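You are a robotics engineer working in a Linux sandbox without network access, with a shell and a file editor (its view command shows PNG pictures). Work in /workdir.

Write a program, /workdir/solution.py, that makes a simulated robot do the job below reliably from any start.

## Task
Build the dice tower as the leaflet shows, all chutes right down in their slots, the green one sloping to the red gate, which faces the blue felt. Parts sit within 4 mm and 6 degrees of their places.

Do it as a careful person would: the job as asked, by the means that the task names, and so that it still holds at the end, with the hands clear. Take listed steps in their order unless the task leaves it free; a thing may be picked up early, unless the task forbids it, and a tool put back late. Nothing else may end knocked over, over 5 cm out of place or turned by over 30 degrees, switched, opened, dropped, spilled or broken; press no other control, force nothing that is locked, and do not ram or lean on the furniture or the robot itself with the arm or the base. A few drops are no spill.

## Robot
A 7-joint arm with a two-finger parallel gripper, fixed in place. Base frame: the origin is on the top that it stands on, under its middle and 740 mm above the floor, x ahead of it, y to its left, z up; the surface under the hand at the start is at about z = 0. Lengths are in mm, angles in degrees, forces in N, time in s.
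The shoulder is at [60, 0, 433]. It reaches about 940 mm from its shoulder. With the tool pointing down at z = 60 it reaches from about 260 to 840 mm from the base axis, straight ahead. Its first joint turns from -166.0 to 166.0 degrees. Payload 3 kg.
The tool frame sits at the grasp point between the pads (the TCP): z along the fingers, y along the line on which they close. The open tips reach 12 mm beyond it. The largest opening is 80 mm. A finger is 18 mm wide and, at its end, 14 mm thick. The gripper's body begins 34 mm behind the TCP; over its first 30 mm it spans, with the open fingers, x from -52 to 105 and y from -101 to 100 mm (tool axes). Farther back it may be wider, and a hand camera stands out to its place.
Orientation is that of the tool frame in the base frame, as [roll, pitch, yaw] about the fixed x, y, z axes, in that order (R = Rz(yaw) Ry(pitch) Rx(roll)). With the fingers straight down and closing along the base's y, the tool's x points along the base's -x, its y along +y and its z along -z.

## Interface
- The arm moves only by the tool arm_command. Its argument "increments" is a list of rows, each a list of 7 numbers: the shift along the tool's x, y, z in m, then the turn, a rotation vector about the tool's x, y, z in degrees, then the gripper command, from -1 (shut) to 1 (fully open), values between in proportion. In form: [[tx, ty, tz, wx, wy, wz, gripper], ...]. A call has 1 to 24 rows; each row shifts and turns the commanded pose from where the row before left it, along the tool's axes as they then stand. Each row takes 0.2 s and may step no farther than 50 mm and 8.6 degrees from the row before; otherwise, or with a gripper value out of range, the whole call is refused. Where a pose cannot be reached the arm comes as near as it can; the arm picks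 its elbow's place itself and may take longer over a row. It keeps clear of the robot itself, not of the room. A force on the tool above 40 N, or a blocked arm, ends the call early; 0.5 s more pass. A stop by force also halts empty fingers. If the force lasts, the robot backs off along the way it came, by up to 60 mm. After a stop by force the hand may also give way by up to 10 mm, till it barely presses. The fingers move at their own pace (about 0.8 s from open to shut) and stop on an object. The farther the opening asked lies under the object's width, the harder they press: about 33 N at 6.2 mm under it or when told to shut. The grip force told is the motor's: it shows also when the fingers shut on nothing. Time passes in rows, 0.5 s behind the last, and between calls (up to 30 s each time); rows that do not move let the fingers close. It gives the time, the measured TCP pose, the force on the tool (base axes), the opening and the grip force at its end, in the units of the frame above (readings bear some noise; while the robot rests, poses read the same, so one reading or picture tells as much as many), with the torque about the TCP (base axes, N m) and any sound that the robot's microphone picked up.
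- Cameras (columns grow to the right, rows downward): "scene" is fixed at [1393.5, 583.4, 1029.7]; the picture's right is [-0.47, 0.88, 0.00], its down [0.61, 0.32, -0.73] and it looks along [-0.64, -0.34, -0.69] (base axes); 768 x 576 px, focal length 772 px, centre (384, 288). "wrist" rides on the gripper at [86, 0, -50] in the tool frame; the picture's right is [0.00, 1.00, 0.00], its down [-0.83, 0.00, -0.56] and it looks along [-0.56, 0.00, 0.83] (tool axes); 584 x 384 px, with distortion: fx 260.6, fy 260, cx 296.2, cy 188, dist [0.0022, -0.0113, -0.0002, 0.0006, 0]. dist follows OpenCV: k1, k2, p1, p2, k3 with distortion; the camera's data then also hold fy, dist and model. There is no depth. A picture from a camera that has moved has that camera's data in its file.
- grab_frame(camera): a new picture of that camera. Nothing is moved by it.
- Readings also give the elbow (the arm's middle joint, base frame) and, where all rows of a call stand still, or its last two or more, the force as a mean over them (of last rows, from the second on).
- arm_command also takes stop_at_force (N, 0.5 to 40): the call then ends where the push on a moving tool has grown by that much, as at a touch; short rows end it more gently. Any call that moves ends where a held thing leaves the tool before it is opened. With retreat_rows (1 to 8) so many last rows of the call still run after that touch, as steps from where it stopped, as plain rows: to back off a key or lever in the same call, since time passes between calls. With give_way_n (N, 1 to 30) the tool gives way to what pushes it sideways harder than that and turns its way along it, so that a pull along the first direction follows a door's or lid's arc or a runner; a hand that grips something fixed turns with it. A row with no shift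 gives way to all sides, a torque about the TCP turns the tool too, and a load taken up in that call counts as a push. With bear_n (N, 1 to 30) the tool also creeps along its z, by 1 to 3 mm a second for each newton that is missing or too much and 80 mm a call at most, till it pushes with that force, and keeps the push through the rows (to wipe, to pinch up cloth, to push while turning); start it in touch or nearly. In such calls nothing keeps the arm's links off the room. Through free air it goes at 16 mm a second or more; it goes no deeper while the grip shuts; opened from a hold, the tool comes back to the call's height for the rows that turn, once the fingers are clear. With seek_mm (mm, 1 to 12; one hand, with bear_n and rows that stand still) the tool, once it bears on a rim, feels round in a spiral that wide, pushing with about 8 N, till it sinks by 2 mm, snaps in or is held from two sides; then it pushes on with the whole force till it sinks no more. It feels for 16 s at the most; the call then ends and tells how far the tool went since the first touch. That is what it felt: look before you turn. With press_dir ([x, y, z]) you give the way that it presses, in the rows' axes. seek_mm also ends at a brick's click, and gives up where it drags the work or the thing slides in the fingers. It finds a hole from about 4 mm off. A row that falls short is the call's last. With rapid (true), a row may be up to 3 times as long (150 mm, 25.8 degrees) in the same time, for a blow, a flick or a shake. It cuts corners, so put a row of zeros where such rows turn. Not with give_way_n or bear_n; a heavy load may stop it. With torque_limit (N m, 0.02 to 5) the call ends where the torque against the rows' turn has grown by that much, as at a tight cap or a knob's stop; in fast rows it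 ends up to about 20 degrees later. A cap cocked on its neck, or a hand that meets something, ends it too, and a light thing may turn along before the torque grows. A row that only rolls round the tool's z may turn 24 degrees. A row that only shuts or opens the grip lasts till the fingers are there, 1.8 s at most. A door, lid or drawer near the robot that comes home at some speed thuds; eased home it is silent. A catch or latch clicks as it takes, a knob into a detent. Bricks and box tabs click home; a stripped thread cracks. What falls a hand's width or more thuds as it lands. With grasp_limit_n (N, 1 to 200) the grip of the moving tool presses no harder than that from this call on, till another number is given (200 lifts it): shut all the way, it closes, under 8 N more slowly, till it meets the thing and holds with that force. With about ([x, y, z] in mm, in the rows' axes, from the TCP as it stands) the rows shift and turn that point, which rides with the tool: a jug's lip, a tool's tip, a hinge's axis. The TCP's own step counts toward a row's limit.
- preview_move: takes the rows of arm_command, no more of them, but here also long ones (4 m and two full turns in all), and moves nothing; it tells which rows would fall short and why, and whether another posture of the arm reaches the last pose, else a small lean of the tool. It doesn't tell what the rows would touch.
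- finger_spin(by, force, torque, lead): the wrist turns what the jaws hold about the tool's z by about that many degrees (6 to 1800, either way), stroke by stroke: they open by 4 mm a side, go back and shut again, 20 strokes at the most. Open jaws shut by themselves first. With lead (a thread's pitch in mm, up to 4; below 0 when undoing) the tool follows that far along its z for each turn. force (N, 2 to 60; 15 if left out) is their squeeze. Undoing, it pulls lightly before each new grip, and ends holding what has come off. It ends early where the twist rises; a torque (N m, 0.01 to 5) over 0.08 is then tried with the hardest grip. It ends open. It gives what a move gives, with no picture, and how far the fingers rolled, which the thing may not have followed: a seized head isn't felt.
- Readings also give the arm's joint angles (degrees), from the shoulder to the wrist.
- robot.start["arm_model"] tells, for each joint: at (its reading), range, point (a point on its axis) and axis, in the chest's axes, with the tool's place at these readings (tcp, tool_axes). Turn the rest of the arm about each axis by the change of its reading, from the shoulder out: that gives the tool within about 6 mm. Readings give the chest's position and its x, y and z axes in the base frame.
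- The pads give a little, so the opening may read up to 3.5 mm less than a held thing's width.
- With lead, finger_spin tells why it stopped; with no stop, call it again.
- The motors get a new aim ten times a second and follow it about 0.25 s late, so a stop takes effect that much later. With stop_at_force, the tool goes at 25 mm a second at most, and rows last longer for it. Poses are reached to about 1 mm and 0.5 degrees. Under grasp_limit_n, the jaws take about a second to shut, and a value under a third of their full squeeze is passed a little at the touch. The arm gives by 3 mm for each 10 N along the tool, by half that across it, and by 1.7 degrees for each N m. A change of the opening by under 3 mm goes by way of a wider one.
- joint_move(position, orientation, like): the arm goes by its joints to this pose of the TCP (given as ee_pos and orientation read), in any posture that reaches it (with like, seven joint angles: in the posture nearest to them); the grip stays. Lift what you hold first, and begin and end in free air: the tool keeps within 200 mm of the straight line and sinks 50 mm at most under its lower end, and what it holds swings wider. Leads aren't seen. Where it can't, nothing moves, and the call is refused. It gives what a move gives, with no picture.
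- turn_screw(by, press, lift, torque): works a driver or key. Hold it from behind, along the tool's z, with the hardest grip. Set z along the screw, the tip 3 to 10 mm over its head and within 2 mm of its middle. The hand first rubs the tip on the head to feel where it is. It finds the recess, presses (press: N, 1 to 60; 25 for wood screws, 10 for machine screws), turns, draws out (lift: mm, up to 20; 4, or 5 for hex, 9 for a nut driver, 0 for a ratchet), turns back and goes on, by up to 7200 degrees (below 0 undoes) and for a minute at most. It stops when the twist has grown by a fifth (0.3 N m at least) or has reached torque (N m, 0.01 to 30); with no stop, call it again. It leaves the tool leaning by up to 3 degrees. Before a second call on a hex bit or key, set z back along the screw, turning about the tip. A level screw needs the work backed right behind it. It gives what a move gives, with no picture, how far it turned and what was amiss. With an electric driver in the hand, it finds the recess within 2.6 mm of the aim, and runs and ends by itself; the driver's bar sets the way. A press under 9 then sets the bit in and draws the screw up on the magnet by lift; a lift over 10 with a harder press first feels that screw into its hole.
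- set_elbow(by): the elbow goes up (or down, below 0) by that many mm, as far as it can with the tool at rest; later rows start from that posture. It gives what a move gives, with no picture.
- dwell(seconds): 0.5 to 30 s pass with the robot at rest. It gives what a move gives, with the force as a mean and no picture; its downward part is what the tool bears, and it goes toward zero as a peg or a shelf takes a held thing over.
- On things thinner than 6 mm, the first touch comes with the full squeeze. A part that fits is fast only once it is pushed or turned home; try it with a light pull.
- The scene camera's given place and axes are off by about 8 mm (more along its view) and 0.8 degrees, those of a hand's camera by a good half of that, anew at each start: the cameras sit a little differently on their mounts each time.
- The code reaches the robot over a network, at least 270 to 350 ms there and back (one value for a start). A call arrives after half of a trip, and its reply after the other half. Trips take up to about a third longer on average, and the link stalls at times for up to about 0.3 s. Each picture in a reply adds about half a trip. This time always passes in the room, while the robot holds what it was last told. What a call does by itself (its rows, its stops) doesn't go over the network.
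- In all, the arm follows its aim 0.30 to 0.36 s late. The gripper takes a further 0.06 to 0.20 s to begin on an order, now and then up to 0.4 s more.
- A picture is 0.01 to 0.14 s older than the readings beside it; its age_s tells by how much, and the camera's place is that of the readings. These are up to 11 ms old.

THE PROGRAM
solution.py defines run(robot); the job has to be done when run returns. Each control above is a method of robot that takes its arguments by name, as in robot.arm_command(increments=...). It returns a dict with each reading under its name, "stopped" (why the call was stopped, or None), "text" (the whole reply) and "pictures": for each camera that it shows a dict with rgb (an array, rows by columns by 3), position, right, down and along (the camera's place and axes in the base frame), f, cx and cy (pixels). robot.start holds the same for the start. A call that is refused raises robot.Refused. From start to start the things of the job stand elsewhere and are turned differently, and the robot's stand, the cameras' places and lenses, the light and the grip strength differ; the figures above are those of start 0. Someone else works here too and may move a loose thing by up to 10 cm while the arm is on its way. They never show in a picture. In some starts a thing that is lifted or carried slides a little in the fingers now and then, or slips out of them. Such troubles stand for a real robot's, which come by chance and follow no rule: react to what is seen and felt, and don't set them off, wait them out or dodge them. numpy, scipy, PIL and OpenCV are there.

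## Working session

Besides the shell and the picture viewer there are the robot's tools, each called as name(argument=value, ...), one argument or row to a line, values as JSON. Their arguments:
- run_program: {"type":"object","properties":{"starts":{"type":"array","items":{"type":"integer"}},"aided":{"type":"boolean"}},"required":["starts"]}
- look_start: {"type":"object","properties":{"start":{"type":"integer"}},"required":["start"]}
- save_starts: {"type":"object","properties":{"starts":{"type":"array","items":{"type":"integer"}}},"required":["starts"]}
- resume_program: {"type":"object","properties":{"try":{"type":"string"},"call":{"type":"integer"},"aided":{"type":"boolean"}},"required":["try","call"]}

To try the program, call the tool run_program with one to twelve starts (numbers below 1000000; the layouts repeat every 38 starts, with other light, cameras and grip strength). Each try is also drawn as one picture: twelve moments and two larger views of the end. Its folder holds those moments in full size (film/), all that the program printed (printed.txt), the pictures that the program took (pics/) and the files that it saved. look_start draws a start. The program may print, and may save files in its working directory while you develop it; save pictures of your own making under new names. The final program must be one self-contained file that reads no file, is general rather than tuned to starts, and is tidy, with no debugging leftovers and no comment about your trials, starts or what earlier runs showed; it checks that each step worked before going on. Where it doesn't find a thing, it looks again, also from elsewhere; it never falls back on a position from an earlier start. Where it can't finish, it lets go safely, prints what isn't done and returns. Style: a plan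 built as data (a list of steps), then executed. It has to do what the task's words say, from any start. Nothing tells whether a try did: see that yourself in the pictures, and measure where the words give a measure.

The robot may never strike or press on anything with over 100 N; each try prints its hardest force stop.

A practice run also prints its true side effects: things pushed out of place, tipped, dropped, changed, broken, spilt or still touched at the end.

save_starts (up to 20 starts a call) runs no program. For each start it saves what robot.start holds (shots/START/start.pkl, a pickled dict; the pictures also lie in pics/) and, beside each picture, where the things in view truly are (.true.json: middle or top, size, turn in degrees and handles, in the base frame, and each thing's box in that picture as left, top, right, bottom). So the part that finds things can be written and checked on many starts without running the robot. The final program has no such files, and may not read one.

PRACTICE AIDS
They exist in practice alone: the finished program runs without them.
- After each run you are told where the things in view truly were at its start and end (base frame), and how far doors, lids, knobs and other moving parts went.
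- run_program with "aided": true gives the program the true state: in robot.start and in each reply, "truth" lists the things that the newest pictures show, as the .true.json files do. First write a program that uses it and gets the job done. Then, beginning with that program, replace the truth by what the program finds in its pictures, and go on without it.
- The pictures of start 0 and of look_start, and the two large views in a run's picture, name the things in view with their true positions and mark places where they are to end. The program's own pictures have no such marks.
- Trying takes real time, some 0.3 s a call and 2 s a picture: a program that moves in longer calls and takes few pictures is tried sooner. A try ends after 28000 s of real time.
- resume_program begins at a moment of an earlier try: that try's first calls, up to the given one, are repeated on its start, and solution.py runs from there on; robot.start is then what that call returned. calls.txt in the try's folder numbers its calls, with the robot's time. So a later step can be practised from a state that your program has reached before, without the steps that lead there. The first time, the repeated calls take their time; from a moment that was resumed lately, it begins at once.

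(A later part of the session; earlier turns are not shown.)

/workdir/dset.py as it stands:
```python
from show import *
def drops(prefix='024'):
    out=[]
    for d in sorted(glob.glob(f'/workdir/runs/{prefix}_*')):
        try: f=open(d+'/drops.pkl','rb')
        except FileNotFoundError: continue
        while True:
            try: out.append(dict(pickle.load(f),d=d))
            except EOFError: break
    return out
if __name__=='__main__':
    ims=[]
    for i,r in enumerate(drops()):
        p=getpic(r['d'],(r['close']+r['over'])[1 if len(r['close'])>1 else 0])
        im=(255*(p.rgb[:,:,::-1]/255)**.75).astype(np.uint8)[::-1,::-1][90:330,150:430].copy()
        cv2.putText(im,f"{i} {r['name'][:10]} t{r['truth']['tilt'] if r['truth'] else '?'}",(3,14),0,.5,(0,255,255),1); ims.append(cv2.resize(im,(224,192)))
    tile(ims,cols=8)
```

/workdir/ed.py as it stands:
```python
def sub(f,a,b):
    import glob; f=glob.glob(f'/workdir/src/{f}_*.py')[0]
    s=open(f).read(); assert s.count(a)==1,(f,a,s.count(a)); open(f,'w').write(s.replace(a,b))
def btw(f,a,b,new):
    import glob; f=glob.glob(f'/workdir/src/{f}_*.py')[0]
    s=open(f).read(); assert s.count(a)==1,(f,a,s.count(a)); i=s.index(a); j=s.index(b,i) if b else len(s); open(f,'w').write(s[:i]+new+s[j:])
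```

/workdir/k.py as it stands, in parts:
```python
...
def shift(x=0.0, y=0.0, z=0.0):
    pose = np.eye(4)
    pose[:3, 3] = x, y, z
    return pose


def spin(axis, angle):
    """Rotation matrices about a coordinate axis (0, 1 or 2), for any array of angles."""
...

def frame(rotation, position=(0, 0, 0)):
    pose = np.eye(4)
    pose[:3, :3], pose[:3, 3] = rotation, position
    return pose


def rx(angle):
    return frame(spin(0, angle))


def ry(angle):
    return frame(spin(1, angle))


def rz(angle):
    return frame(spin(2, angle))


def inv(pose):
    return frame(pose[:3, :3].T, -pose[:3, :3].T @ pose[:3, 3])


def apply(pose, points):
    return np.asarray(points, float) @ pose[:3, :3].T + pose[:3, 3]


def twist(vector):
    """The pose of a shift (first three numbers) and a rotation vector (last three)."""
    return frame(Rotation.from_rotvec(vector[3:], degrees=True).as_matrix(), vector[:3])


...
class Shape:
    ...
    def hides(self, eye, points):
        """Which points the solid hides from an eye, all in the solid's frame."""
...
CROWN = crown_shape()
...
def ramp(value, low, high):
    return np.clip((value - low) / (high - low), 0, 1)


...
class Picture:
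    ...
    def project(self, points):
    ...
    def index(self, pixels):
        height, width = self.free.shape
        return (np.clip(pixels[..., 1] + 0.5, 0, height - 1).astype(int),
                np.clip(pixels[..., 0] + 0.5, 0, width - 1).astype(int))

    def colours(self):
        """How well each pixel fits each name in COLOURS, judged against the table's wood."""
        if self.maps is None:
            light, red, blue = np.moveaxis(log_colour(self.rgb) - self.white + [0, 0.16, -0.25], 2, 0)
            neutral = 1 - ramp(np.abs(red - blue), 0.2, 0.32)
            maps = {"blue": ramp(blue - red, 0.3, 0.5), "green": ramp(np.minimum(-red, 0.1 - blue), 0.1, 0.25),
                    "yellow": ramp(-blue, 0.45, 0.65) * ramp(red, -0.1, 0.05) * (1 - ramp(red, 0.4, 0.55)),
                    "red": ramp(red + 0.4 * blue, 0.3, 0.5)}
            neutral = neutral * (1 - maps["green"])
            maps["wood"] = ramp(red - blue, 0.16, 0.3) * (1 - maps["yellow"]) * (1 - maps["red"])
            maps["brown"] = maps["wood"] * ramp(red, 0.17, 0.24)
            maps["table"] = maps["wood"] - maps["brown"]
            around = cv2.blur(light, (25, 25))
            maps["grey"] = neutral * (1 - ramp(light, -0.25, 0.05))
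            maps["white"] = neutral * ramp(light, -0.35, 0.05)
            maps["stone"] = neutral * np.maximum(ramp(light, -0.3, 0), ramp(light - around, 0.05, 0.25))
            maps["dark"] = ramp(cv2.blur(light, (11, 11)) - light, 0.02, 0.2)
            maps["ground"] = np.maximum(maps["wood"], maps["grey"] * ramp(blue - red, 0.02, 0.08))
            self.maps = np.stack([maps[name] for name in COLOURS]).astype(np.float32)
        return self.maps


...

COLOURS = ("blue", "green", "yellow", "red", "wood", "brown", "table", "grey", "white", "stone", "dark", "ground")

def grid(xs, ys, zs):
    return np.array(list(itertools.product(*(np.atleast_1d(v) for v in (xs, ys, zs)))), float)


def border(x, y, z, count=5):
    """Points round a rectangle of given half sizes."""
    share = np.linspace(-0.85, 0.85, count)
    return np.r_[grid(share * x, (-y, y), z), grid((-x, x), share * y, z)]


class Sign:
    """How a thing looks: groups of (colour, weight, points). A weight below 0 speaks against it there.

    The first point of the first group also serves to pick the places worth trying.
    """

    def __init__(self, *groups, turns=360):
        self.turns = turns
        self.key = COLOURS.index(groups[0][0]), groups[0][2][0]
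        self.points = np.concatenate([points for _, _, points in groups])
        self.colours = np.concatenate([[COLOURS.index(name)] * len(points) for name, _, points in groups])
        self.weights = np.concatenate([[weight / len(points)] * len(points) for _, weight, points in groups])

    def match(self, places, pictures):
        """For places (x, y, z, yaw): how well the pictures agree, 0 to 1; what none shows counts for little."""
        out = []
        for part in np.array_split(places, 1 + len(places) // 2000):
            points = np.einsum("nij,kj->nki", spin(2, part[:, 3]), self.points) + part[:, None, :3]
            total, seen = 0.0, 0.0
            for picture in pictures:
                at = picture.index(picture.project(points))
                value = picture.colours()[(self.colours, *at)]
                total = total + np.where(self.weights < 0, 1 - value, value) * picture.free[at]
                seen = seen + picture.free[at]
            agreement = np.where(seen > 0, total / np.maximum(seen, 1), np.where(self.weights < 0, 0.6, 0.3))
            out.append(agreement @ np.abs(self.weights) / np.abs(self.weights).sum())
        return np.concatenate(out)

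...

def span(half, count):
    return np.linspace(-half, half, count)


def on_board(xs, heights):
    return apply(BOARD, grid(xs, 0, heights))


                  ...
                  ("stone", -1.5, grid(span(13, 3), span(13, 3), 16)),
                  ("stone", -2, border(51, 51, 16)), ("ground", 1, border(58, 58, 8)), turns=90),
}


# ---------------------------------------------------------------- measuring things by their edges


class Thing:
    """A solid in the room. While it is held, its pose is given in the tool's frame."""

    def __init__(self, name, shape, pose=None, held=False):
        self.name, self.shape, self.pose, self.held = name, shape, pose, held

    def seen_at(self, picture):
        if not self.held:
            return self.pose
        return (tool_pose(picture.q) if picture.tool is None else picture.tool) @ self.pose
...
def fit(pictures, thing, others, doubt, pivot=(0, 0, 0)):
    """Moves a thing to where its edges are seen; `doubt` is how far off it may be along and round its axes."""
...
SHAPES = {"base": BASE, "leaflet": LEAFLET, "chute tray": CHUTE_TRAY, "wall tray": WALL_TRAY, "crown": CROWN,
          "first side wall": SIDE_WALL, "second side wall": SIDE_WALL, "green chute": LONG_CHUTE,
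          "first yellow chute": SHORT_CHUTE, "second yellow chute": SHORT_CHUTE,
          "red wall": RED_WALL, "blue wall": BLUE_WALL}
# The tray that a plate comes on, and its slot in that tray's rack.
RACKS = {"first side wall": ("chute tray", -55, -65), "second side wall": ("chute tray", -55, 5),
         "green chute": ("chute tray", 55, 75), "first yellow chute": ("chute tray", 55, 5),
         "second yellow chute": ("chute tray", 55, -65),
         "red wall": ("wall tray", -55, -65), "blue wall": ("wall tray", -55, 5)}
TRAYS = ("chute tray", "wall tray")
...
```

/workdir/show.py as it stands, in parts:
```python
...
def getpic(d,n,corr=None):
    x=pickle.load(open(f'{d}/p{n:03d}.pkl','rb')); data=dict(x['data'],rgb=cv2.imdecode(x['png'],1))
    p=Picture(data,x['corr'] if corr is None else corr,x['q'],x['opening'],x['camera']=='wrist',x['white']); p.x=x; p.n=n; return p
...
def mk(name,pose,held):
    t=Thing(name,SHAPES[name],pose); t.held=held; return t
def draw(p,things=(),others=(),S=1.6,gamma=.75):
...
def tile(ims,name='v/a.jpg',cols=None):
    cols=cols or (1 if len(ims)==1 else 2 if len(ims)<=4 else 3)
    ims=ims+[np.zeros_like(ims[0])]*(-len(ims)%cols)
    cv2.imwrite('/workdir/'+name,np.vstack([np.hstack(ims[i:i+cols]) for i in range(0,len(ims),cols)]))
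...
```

View /workdir/v/a.jpg

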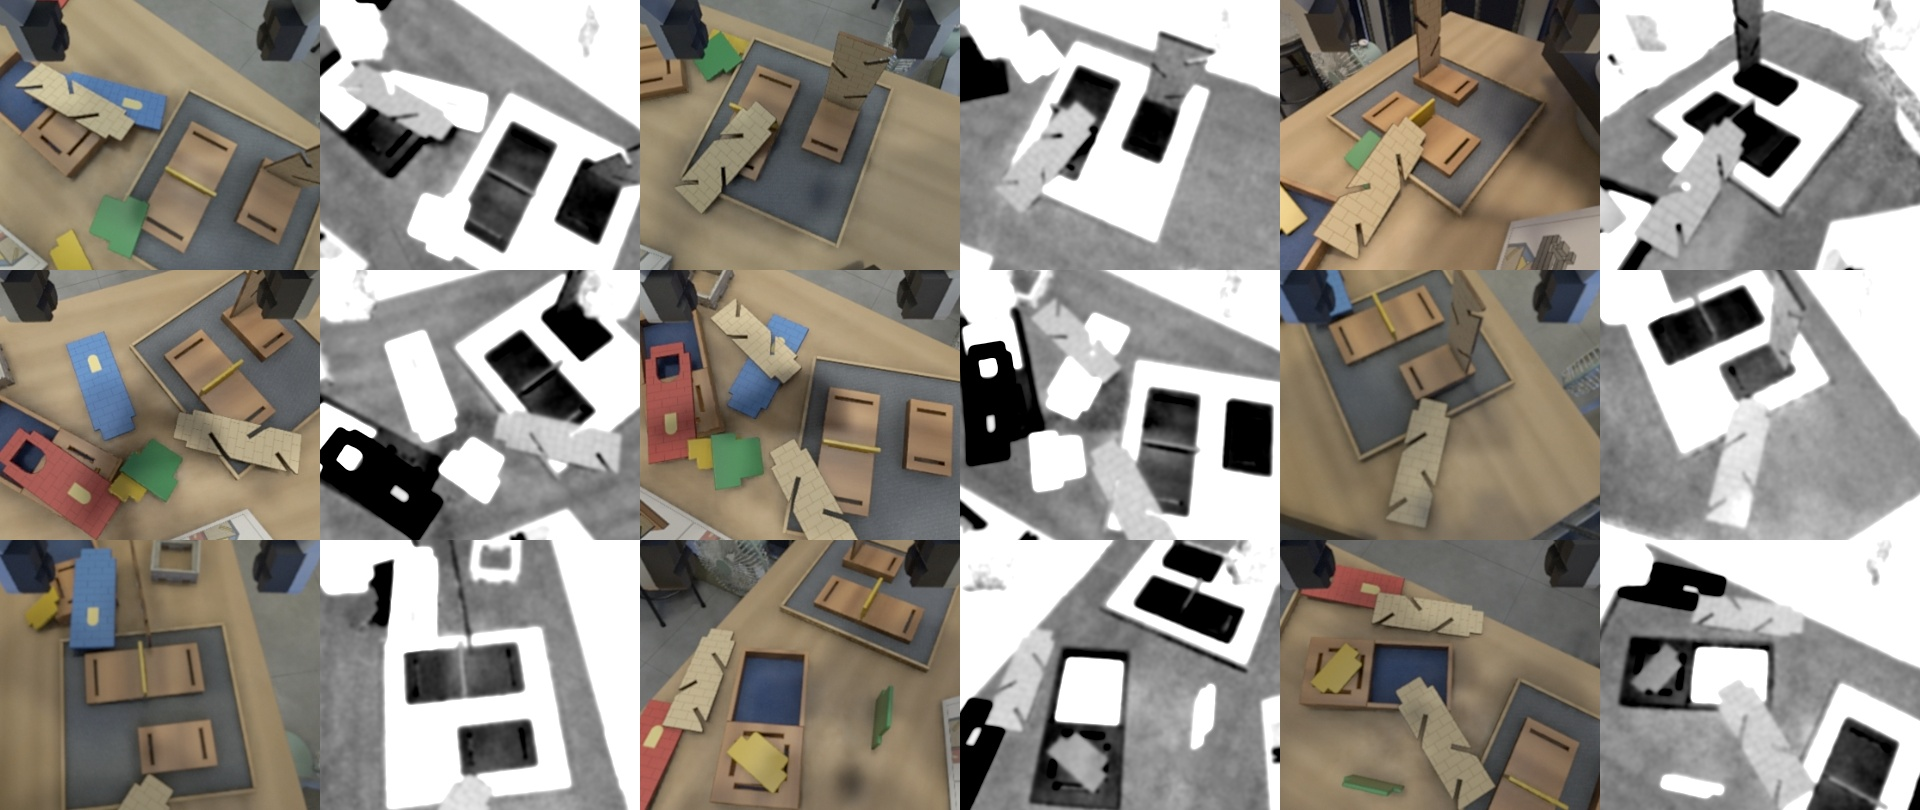

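```bash
cd /workdir; cat > e8.py <<'E'
from ed import sub,btw
sub('e','''            maps["table"] = maps["wood"] - maps["brown"]
''','''            maps["table"] = maps["wood"] - maps["brown"]
            maps["sand"] = ramp(-red, -0.135, -0.105) * ramp(red, 0, 0.04) * ramp(-blue, 0.03, 0.1) * (1 - maps["yellow"])
''')
sub('e','"brown", "table", "grey",','"brown", "table", "sand", "grey",')
btw('e','    def match(self, places, pictures):','def span(half','''    def match(self, poses, pictures):
        """How well the pictures agree with each pose, 0 to 1; what none of them shows counts for little."""
        out = []
        for some in np.array_split(poses, 1 + len(poses) // 2000):
            points = self.points @ some[:, :3, :3].transpose(0, 2, 1) + some[:, None, :3, 3]
            total, seen = 0.0, 0.0
            for picture in pictures:
                at = picture.index(picture.project(points))
                value = picture.colours()[(self.colours, *at)]
                total = total + np.where(self.weights < 0, 1 - value, value) * picture.free[at]
                seen = seen + picture.free[at]
            agreement = np.where(seen > 0, total / np.maximum(seen, 1), np.where(self.weights < 0, 0.6, 0.3))
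            out.append(agreement @ np.abs(self.weights) / np.abs(self.weights).sum())
        return np.concatenate(out)

    def clues(self, pictures, around, radius, step, heights):
        """Points on a grid round a place, and for each picture how strongly it shows the key colour there."""
        offsets = np.arange(-radius, radius + 1, step)
        cells = grid(around[0] + offsets, around[1] + offsets, heights)
        maps = [cv2.dilate(picture.colours()[self.colours[0]], np.ones((5, 5))) * picture.free for picture in pictures]
        return cells, np.array([shown[picture.index(picture.project(cells))] for shown, picture in zip(maps, pictures)])

    def spot(self, pictures, around, radius, levels=(0.0,), step=10.0):
        """The upright pose within a radius of a place that fits the pictures best, and how well."""
        cells, strength = self.clues(pictures, around, radius, step, levels[0] + self.points[0, 2])
        cells = cells[strength.max(0) > 0.5]
        if not len(cells):
            return None, 0.0
        turns = spin(2, np.arange(0, self.turns, 7.5))
        poses = frame(turns, cells[::1 + len(cells) // 1500, None] - turns @ self.points[0]).reshape(-1, 4, 4)
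        rng = np.random.default_rng(0)
        for spread in (0.6, 0.35, 0.2, 0.1):
            best = poses[np.argsort(-self.match(poses, pictures))[:40]]
            poses = np.repeat(best, 25, 0) @ twist(rng.normal(0, spread, (25 * len(best), 6)) * [step, step, 0, 0, 0, 7.5])
            poses[:, 2, 3] = rng.choice(levels, len(poses))
            poses = np.r_[best, poses]
        quality = self.match(poses, pictures)
        return poses[quality.argmax()], quality.max()

    def seek(self, pictures, around, radius, stances):
        """Like spot, for a thing that may lie in any way; the stances are the likeliest."""
        cells, strength = self.clues(pictures, around, radius, 8.0, (4, 18, 32, 50, 75, 100))
        cells = cells[(strength > 0.5).sum(0) >= min(2, len(pictures))]
        if not len(cells):
            return None, 0.0
        rng, count = np.random.default_rng(0), 40000
        body = self.points[self.weights > 0]
        lean = rng.normal(0, 1, (count, 6)) * rng.choice((4, 12, 90), (count, 1)) * [0, 0, 0, 1, 1, 0]
        poses = frame(spin(2, rng.uniform(0, 360, count)), rng.choice(cells, count)) @ twist(lean) @ rng.choice(stances, count)
        poses = poses @ frame(np.eye(3), -rng.choice(body, count))
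        for spread in 7 * 0.8 ** np.arange(12):
            lowest = (poses[:, 2, :3] @ body.T).min(1) + poses[:, 2, 3]
            poses[:, 2, 3] += np.clip(lowest, 2, 40) - lowest
            quality = self.match(poses, pictures)
            best = poses[np.argsort(-quality)[:int(20 + 25 * spread)]]
            moves = twist(rng.normal(0, spread, (20 * len(best), 6)) * rng.choice((0.2, 1), (20 * len(best), 6)))
            poses = np.r_[best, np.repeat(best, 20, 0) @ shift(*body.mean(0)) @ moves @ shift(*-body.mean(0))]
        return best[0], quality.max()


''')
sub('e','''        self.key = COLOURS.index(groups[0][0]), groups[0][2][0]
''','')
sub('e','The first point of the first group also serves to pick the places worth trying.','The very first point, with its colour, is the key that picks the places worth trying.')
sub('e','''turns=90),
}
''','''turns=90),
}


def silhouette(shape, colour):
    """The sign of a part seen from any side: its colour within its outline, and none of that just outside."""
    if shape is CROWN:
        return Sign((colour, 2, np.r_[border(36, 36, 5), border(33, 33, 16), border(33, 33, 26, 3)]),
                    (colour, -1, np.r_[border(52, 52, 15), grid(span(10, 2), span(10, 2), 15)]))
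    edge = np.flatnonzero(shape.points[:, 1] > 2)
    edge = edge[::len(edge) // 36]
    rim, out = shape.points[edge] * [1, 0, 1], shape.first_normal[edge]
    face = grid(span(shape.half[0] - 10, 3), 0, shape.middle[2] + span(shape.half[2] - 10, 5))
    inside, outside = np.r_[face, rim - 3 * out], rim + 3 * out
    return Sign((colour, 1, inside[shape.hides(-1e4 * Y, inside)]), (colour, -1, outside[~shape.hides(-1e4 * Y, outside)]))
''')
btw('a','def frame(rotation','def rx(','''def frame(rotation, position=(0, 0, 0)):
    """The pose of a rotation and a position; either may be many."""
    pose = np.zeros(np.broadcast_shapes(np.shape(rotation)[:-2], np.shape(position)[:-1]) + (4, 4))
    pose[..., :3, :3], pose[..., :3, 3], pose[..., 3, 3] = rotation, position, 1
    return pose


''')
sub('a','return frame(Rotation.from_rotvec(vector[3:], degrees=True).as_matrix(), vector[:3])','return frame(Rotation.from_rotvec(vector[..., 3:], degrees=True).as_matrix(), vector[..., :3])')
E
python3 e8.py; python3 dev.py; cat > t7.py <<'E'
from dset import *
import time
np.set_printoptions(precision=1,suppress=True,linewidth=200)
D=drops(); ims=[]; res={}
def colour(n): return 'sand' if 'side' in n else 'stone' if n=='crown' else n.split()[-2]
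def mask(p,name):
    for n,(pose,held) in p.x['things'].items():
        if pose is None or n==name: continue
        if n=='leaflet': pts=on_board(span(210,9),span(148,7)+148)
        elif n=='base' and name=='blue wall': continue
        elif n in RACKS and colour(n)==colour(name): pts=SHAPES[n].points
        else: continue
        c=apply(pose,pts); a=(c-p.pose[:3,3])@p.pose[:3,2]>30
        if a.sum()>2: cv2.fillConvexPoly(p.free,cv2.convexHull(p.project(c[a]).astype(np.int32)),0)
for i,r in enumerate(D):
    if len(sys.argv)>1 and str(i) not in sys.argv[1:]: continue
    if not r['truth']: continue
    t0=time.time(); name=r['name']; shape=SHAPES[name]; sign=silhouette(shape,colour(name))
    P=[getpic(r['d'],n) for n in r['over'][:2]]; C=[getpic(r['d'],n) for n in r['close']]
    for p in P+C: mask(p,name)
    st=[rx(0),rx(180),rx(90)] if shape is CROWN else [rx(90),rx(-90)]
    pose,q=sign.seek(P,r['at'],320,st)
    if pose is None: print(i,name,'none'); continue
    c=apply(pose,shape.middle); e1=c-r['truth']['centre']
    pose,q2=sign.seek(C,np.array(r['truth']['centre']),90,st)
    others=[mk(n,*v) for n,v in P[0].x['things'].items() if v[0] is not None and n!=name and n not in TRAYS+('base','leaflet')]
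    M=shift(*shape.middle); tr=[Thing(name,shape,pose@M@f@inv(M)) for f in (rx(0),rx(180),ry(180),rz(180))]
    Q=[]
    for t in tr:
        fit(C,t,others,(2.5,2.5,2.5,2.5,2.5,2.5),shape.middle); Q.append(fit(C,t,others,(1,1,1,1,1,1),shape.middle).quality)
    t=tr[np.argmax(Q)]; res[i]=t.pose
    print(i,name[:12],'fell %3.0f'%np.hypot(*(r['at']-r['truth']['centre'])[:2]),'q %.2f'%q,e1,'q2 %.2f'%q2,np.array(Q)*100,apply(t.pose,shape.middle)-r['truth']['centre'],'tilt %.0f/%d'%(np.degrees(np.arccos(t.pose[2,2])),r['truth']['tilt']),'%.0fs'%(time.time()-t0),flush=True)
    ims.append(cv2.resize(draw(C[1 if len(C)>1 else 0],[t],others,S=1)[90:330,150:430],(224,192))); cv2.putText(ims[-1],str(i),(3,14),0,.5,(0,255,255),1)
tile(ims,cols=8)
if len(sys.argv)==1: pickle.dump(res,open('fallen.pkl','wb'))
E
python3 t7.py
```

```text
< truncated: earlier output is in /tmp/bash_jobs.1000/52b6de211aa1/stdout >
 q2 0.99 [79.4 52.3 53.1 79.7] [-0.3 -0.9  0. ] tilt 90/90 15s
2 second yello fell 149 q 0.99 [1.4 0.3 3.6] q2 0.94 [74.1 52.8 52.8 73.1] [ 0.1 -0.1 -1.2] tilt 91/90 12s
3 green chute fell  18 q 0.98 [ 1.2 -0.2  1.4] q2 1.00 [74.1 51.3 42.  74. ] [ 0.5 -0.3  0.1] tilt 80/80 12s
4 second side  fell 130 q 0.98 [ 1.9 -0.8  1.8] q2 0.98 [79.  48.3 50.1 56.2] [ 0.6 -0.3 -0.3] tilt 87/87 15s
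6 blue wall fell  60 q 0.90 [ 3.4  0.7 -8.4] q2 0.90 [84.8 67.8 68.  84.8] [-0.1  0.1 -0.3] tilt 90/90 17s
7 red wall fell 156 q 0.99 [-0.7  0.6  0.9] q2 0.98 [79.1 57.1 57.1 79.1] [ 0.4 -1.  -0.6] tilt 90/90 17s
8 second yello fell  70 q 1.00 [0.3 1.4 2.8] q2 0.93 [82.3 58.  58.  82.3] [-0.1  0.2 -1. ] tilt 90/90 14s
9 green chute fell  29 q 0.99 [-0.7 -0.5  3.5] q2 1.00 [75.7 39.5 39.6 75. ] [-0.1 -1.1 -0.1] tilt 89/88 12s
10 second side  fell  39 q 0.61 [-76.6  44.7 -83.9] q2 0.76 [74.3 51.5 51.9 55.1] [ 0.1 -0.   0.1] tilt 25/26 15s
11 blue wall fell  95 q 0.99 [ 1.7 -6.1 12.4] q2 0.99 [80.3 64.8 64.8 79.9] [-0.5  0.   0. ] tilt 96/95 12s
12 red wall fell 129 q 0.99 [-1.6 -1.6  2.9] q2 0.99 [77.4 54.8 54.4 76.6] [-0.6 -1.1 -0.1] tilt 90/90 13s
13 second yello fell  47 q 0.65 [-142.3  -10.    40. ] q2 0.88 [75.8 55.3 55.4 75.9] [-0.9 -0.  -1.2] tilt 90/90 13s
14 green chute fell  65 q 1.00 [-0.5  0.2 -2. ] q2 1.00 [72.2 48.1 47.9 72.3] [-0.1  0.3 -0.6] tilt 81/81 12s
15 second side  fell 110 q 0.95 [-1.  -0.5  2.9] q2 0.98 [77.6 47.5 50.3 54.4] [-0.7 -0.5  0.1] tilt 105/105 12s
16 first side w fell  99 q 0.96 [-0.8 -0.6  6.7] q2 0.99 [83.4 52.  53.8 59.2] [-0.8 -0.4 -0.2] tilt 100/101 12s
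17 blue wall fell  83 q 0.98 [0.1 0.9 4. ] q2 0.97 [82.1 68.7 68.9 81.8] [ 0.7  0.4 -0.6] tilt 93/94 15s
18 red wall fell 116 q 0.97 [ 2.3 -1.3  2.4] q2 0.98 [73.1 51.5 51.4 73.2] [ 1.  -0.9  0.5] tilt 103/103 16s
19 second yello fell  93 q 0.97 [0.2 2.6 6.3] q2 0.90 [76.3 54.  53.  76.3] [ 0.9 -0.5  0.1] tilt 98/97 18s
20 green chute fell 158 q 0.99 [1.1 1.7 7.3] q2 1.00 [73.3 49.9 50.6 74.2] [ 1.1 -0.4 -0.7] tilt 91/91 16s
21 second side  fell 123 q 0.90 [-0.5  0.4  2.3] q2 0.83 [77.7 48.  49.4 56.2] [ 0.6 -1.1  0.6] tilt 98/98 21s
22 first side w fell  88 q 0.99 [ 2.1 -1.6  5. ] q2 0.98 [78.8 44.3 46.5 54.5] [ 1.8 -0.5 -0.6] tilt 90/90 18s
23 crown fell 127 q 0.87 [13.6  0.5  2.1] q2 0.72 [54.  45.9 46.1 53.9] [ 1.  -2.3  4.9] tilt 177/180 10s
24 blue wall fell 133 q 0.99 [ 0.7 -1.8  0.5] q2 0.99 [84.6 69.2 69.2 84.9] [ 0.7  0.1 -1. ] tilt 90/90 16s
25 red wall fell  93 q 0.95 [-2.2 -0.9  8. ] q2 0.98 [72.6 50.5 50.5 72.6] [-0.3 -0.6 -0.1] tilt 90/90 17s
26 second yello fell  19 q 0.98 [-0.8 -1.7  4.7] q2 0.91 [75.7 51.  51.3 75.7] [-0.2 -0.1 -0.3] tilt 88/88 15s
27 green chute fell  93 q 1.00 [ 0.4  0.3 -0.5] q2 1.00 [78.4 54.6 54.5 78.5] [-0.5 -0.6 -0.4] tilt 66/66 17s
28 second side  fell 121 q 0.95 [-1.1 -0.5  8.3] q2 0.98 [78.  45.8 49.2 55.2] [-0.9 -0.4 -0.3] tilt 90/90 20s
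29 first side w fell 128 q 0.97 [ 1.2 -0.9  4.8] q2 0.96 [82.2 50.3 51.5 57.2] [ 0.3 -1.   0.8] tilt 92/93 16s
30 crown fell 137 q 1.00 [-4.4  1.1 10.1] q2 0.77 [56.2 40.6 40.8 55.9] [-1.1  1.   0.3] tilt 180/180 11s
31 blue wall fell  91 q 0.99 [1.7 0.6 4.1] q2 0.99 [75.2 60.9 60.7 75.2] [0.  0.5 0.1] tilt 73/73 19s
32 red wall fell 121 q 0.99 [-1.8  0.3  3.1] q2 0.99 [66.8 44.7 44.2 66.3] [-1.6  0.6  0.4] tilt 90/90 20s
33 second yello fell  91 q 0.92 [-0.4 -2.8  5.8] q2 0.93 [66.8 47.9 48.2 67.4] [-0.8  0.1  0.1] tilt 92/92 18s
34 green chute fell  38 q 0.98 [ 1.5  0.3 -0.2] q2 1.00 [65.1 41.5 44.8 64.3] [-0.3  0.5 -0.2] tilt 90/90 16s
35 second side  fell  84 q 0.95 [-0.4  0.2  6.4] q2 0.92 [69.8 44.4 44.  51. ] [-0.2  0.9  0.3] tilt 95/95 15s
36 first side w fell 128 q 0.99 [-284.2 -188.   -10.9] q2 0.59 [19.9 16.9 14.4 19.5] [  5.4  25.3 -10.3] tilt 97/96 14s
37 crown fell  17 q 0.76 [ 7.3 12.7  4.4] q2 0.66 [42.3 64.7 64.8 42.2] [ 1.6 -0.6  0.3] tilt 90/90 11s
38 blue wall fell 116 q 0.80 [-309.7  -63.7   44.4] q2 0.81 [65.2 72.5 72.5 65.2] [ 0.4  0.1 -0. ] tilt 90/90 19s
Still running in the background as job /tmp/bash_jobs.1000/52b6de211aa1 (pid 5809).
```

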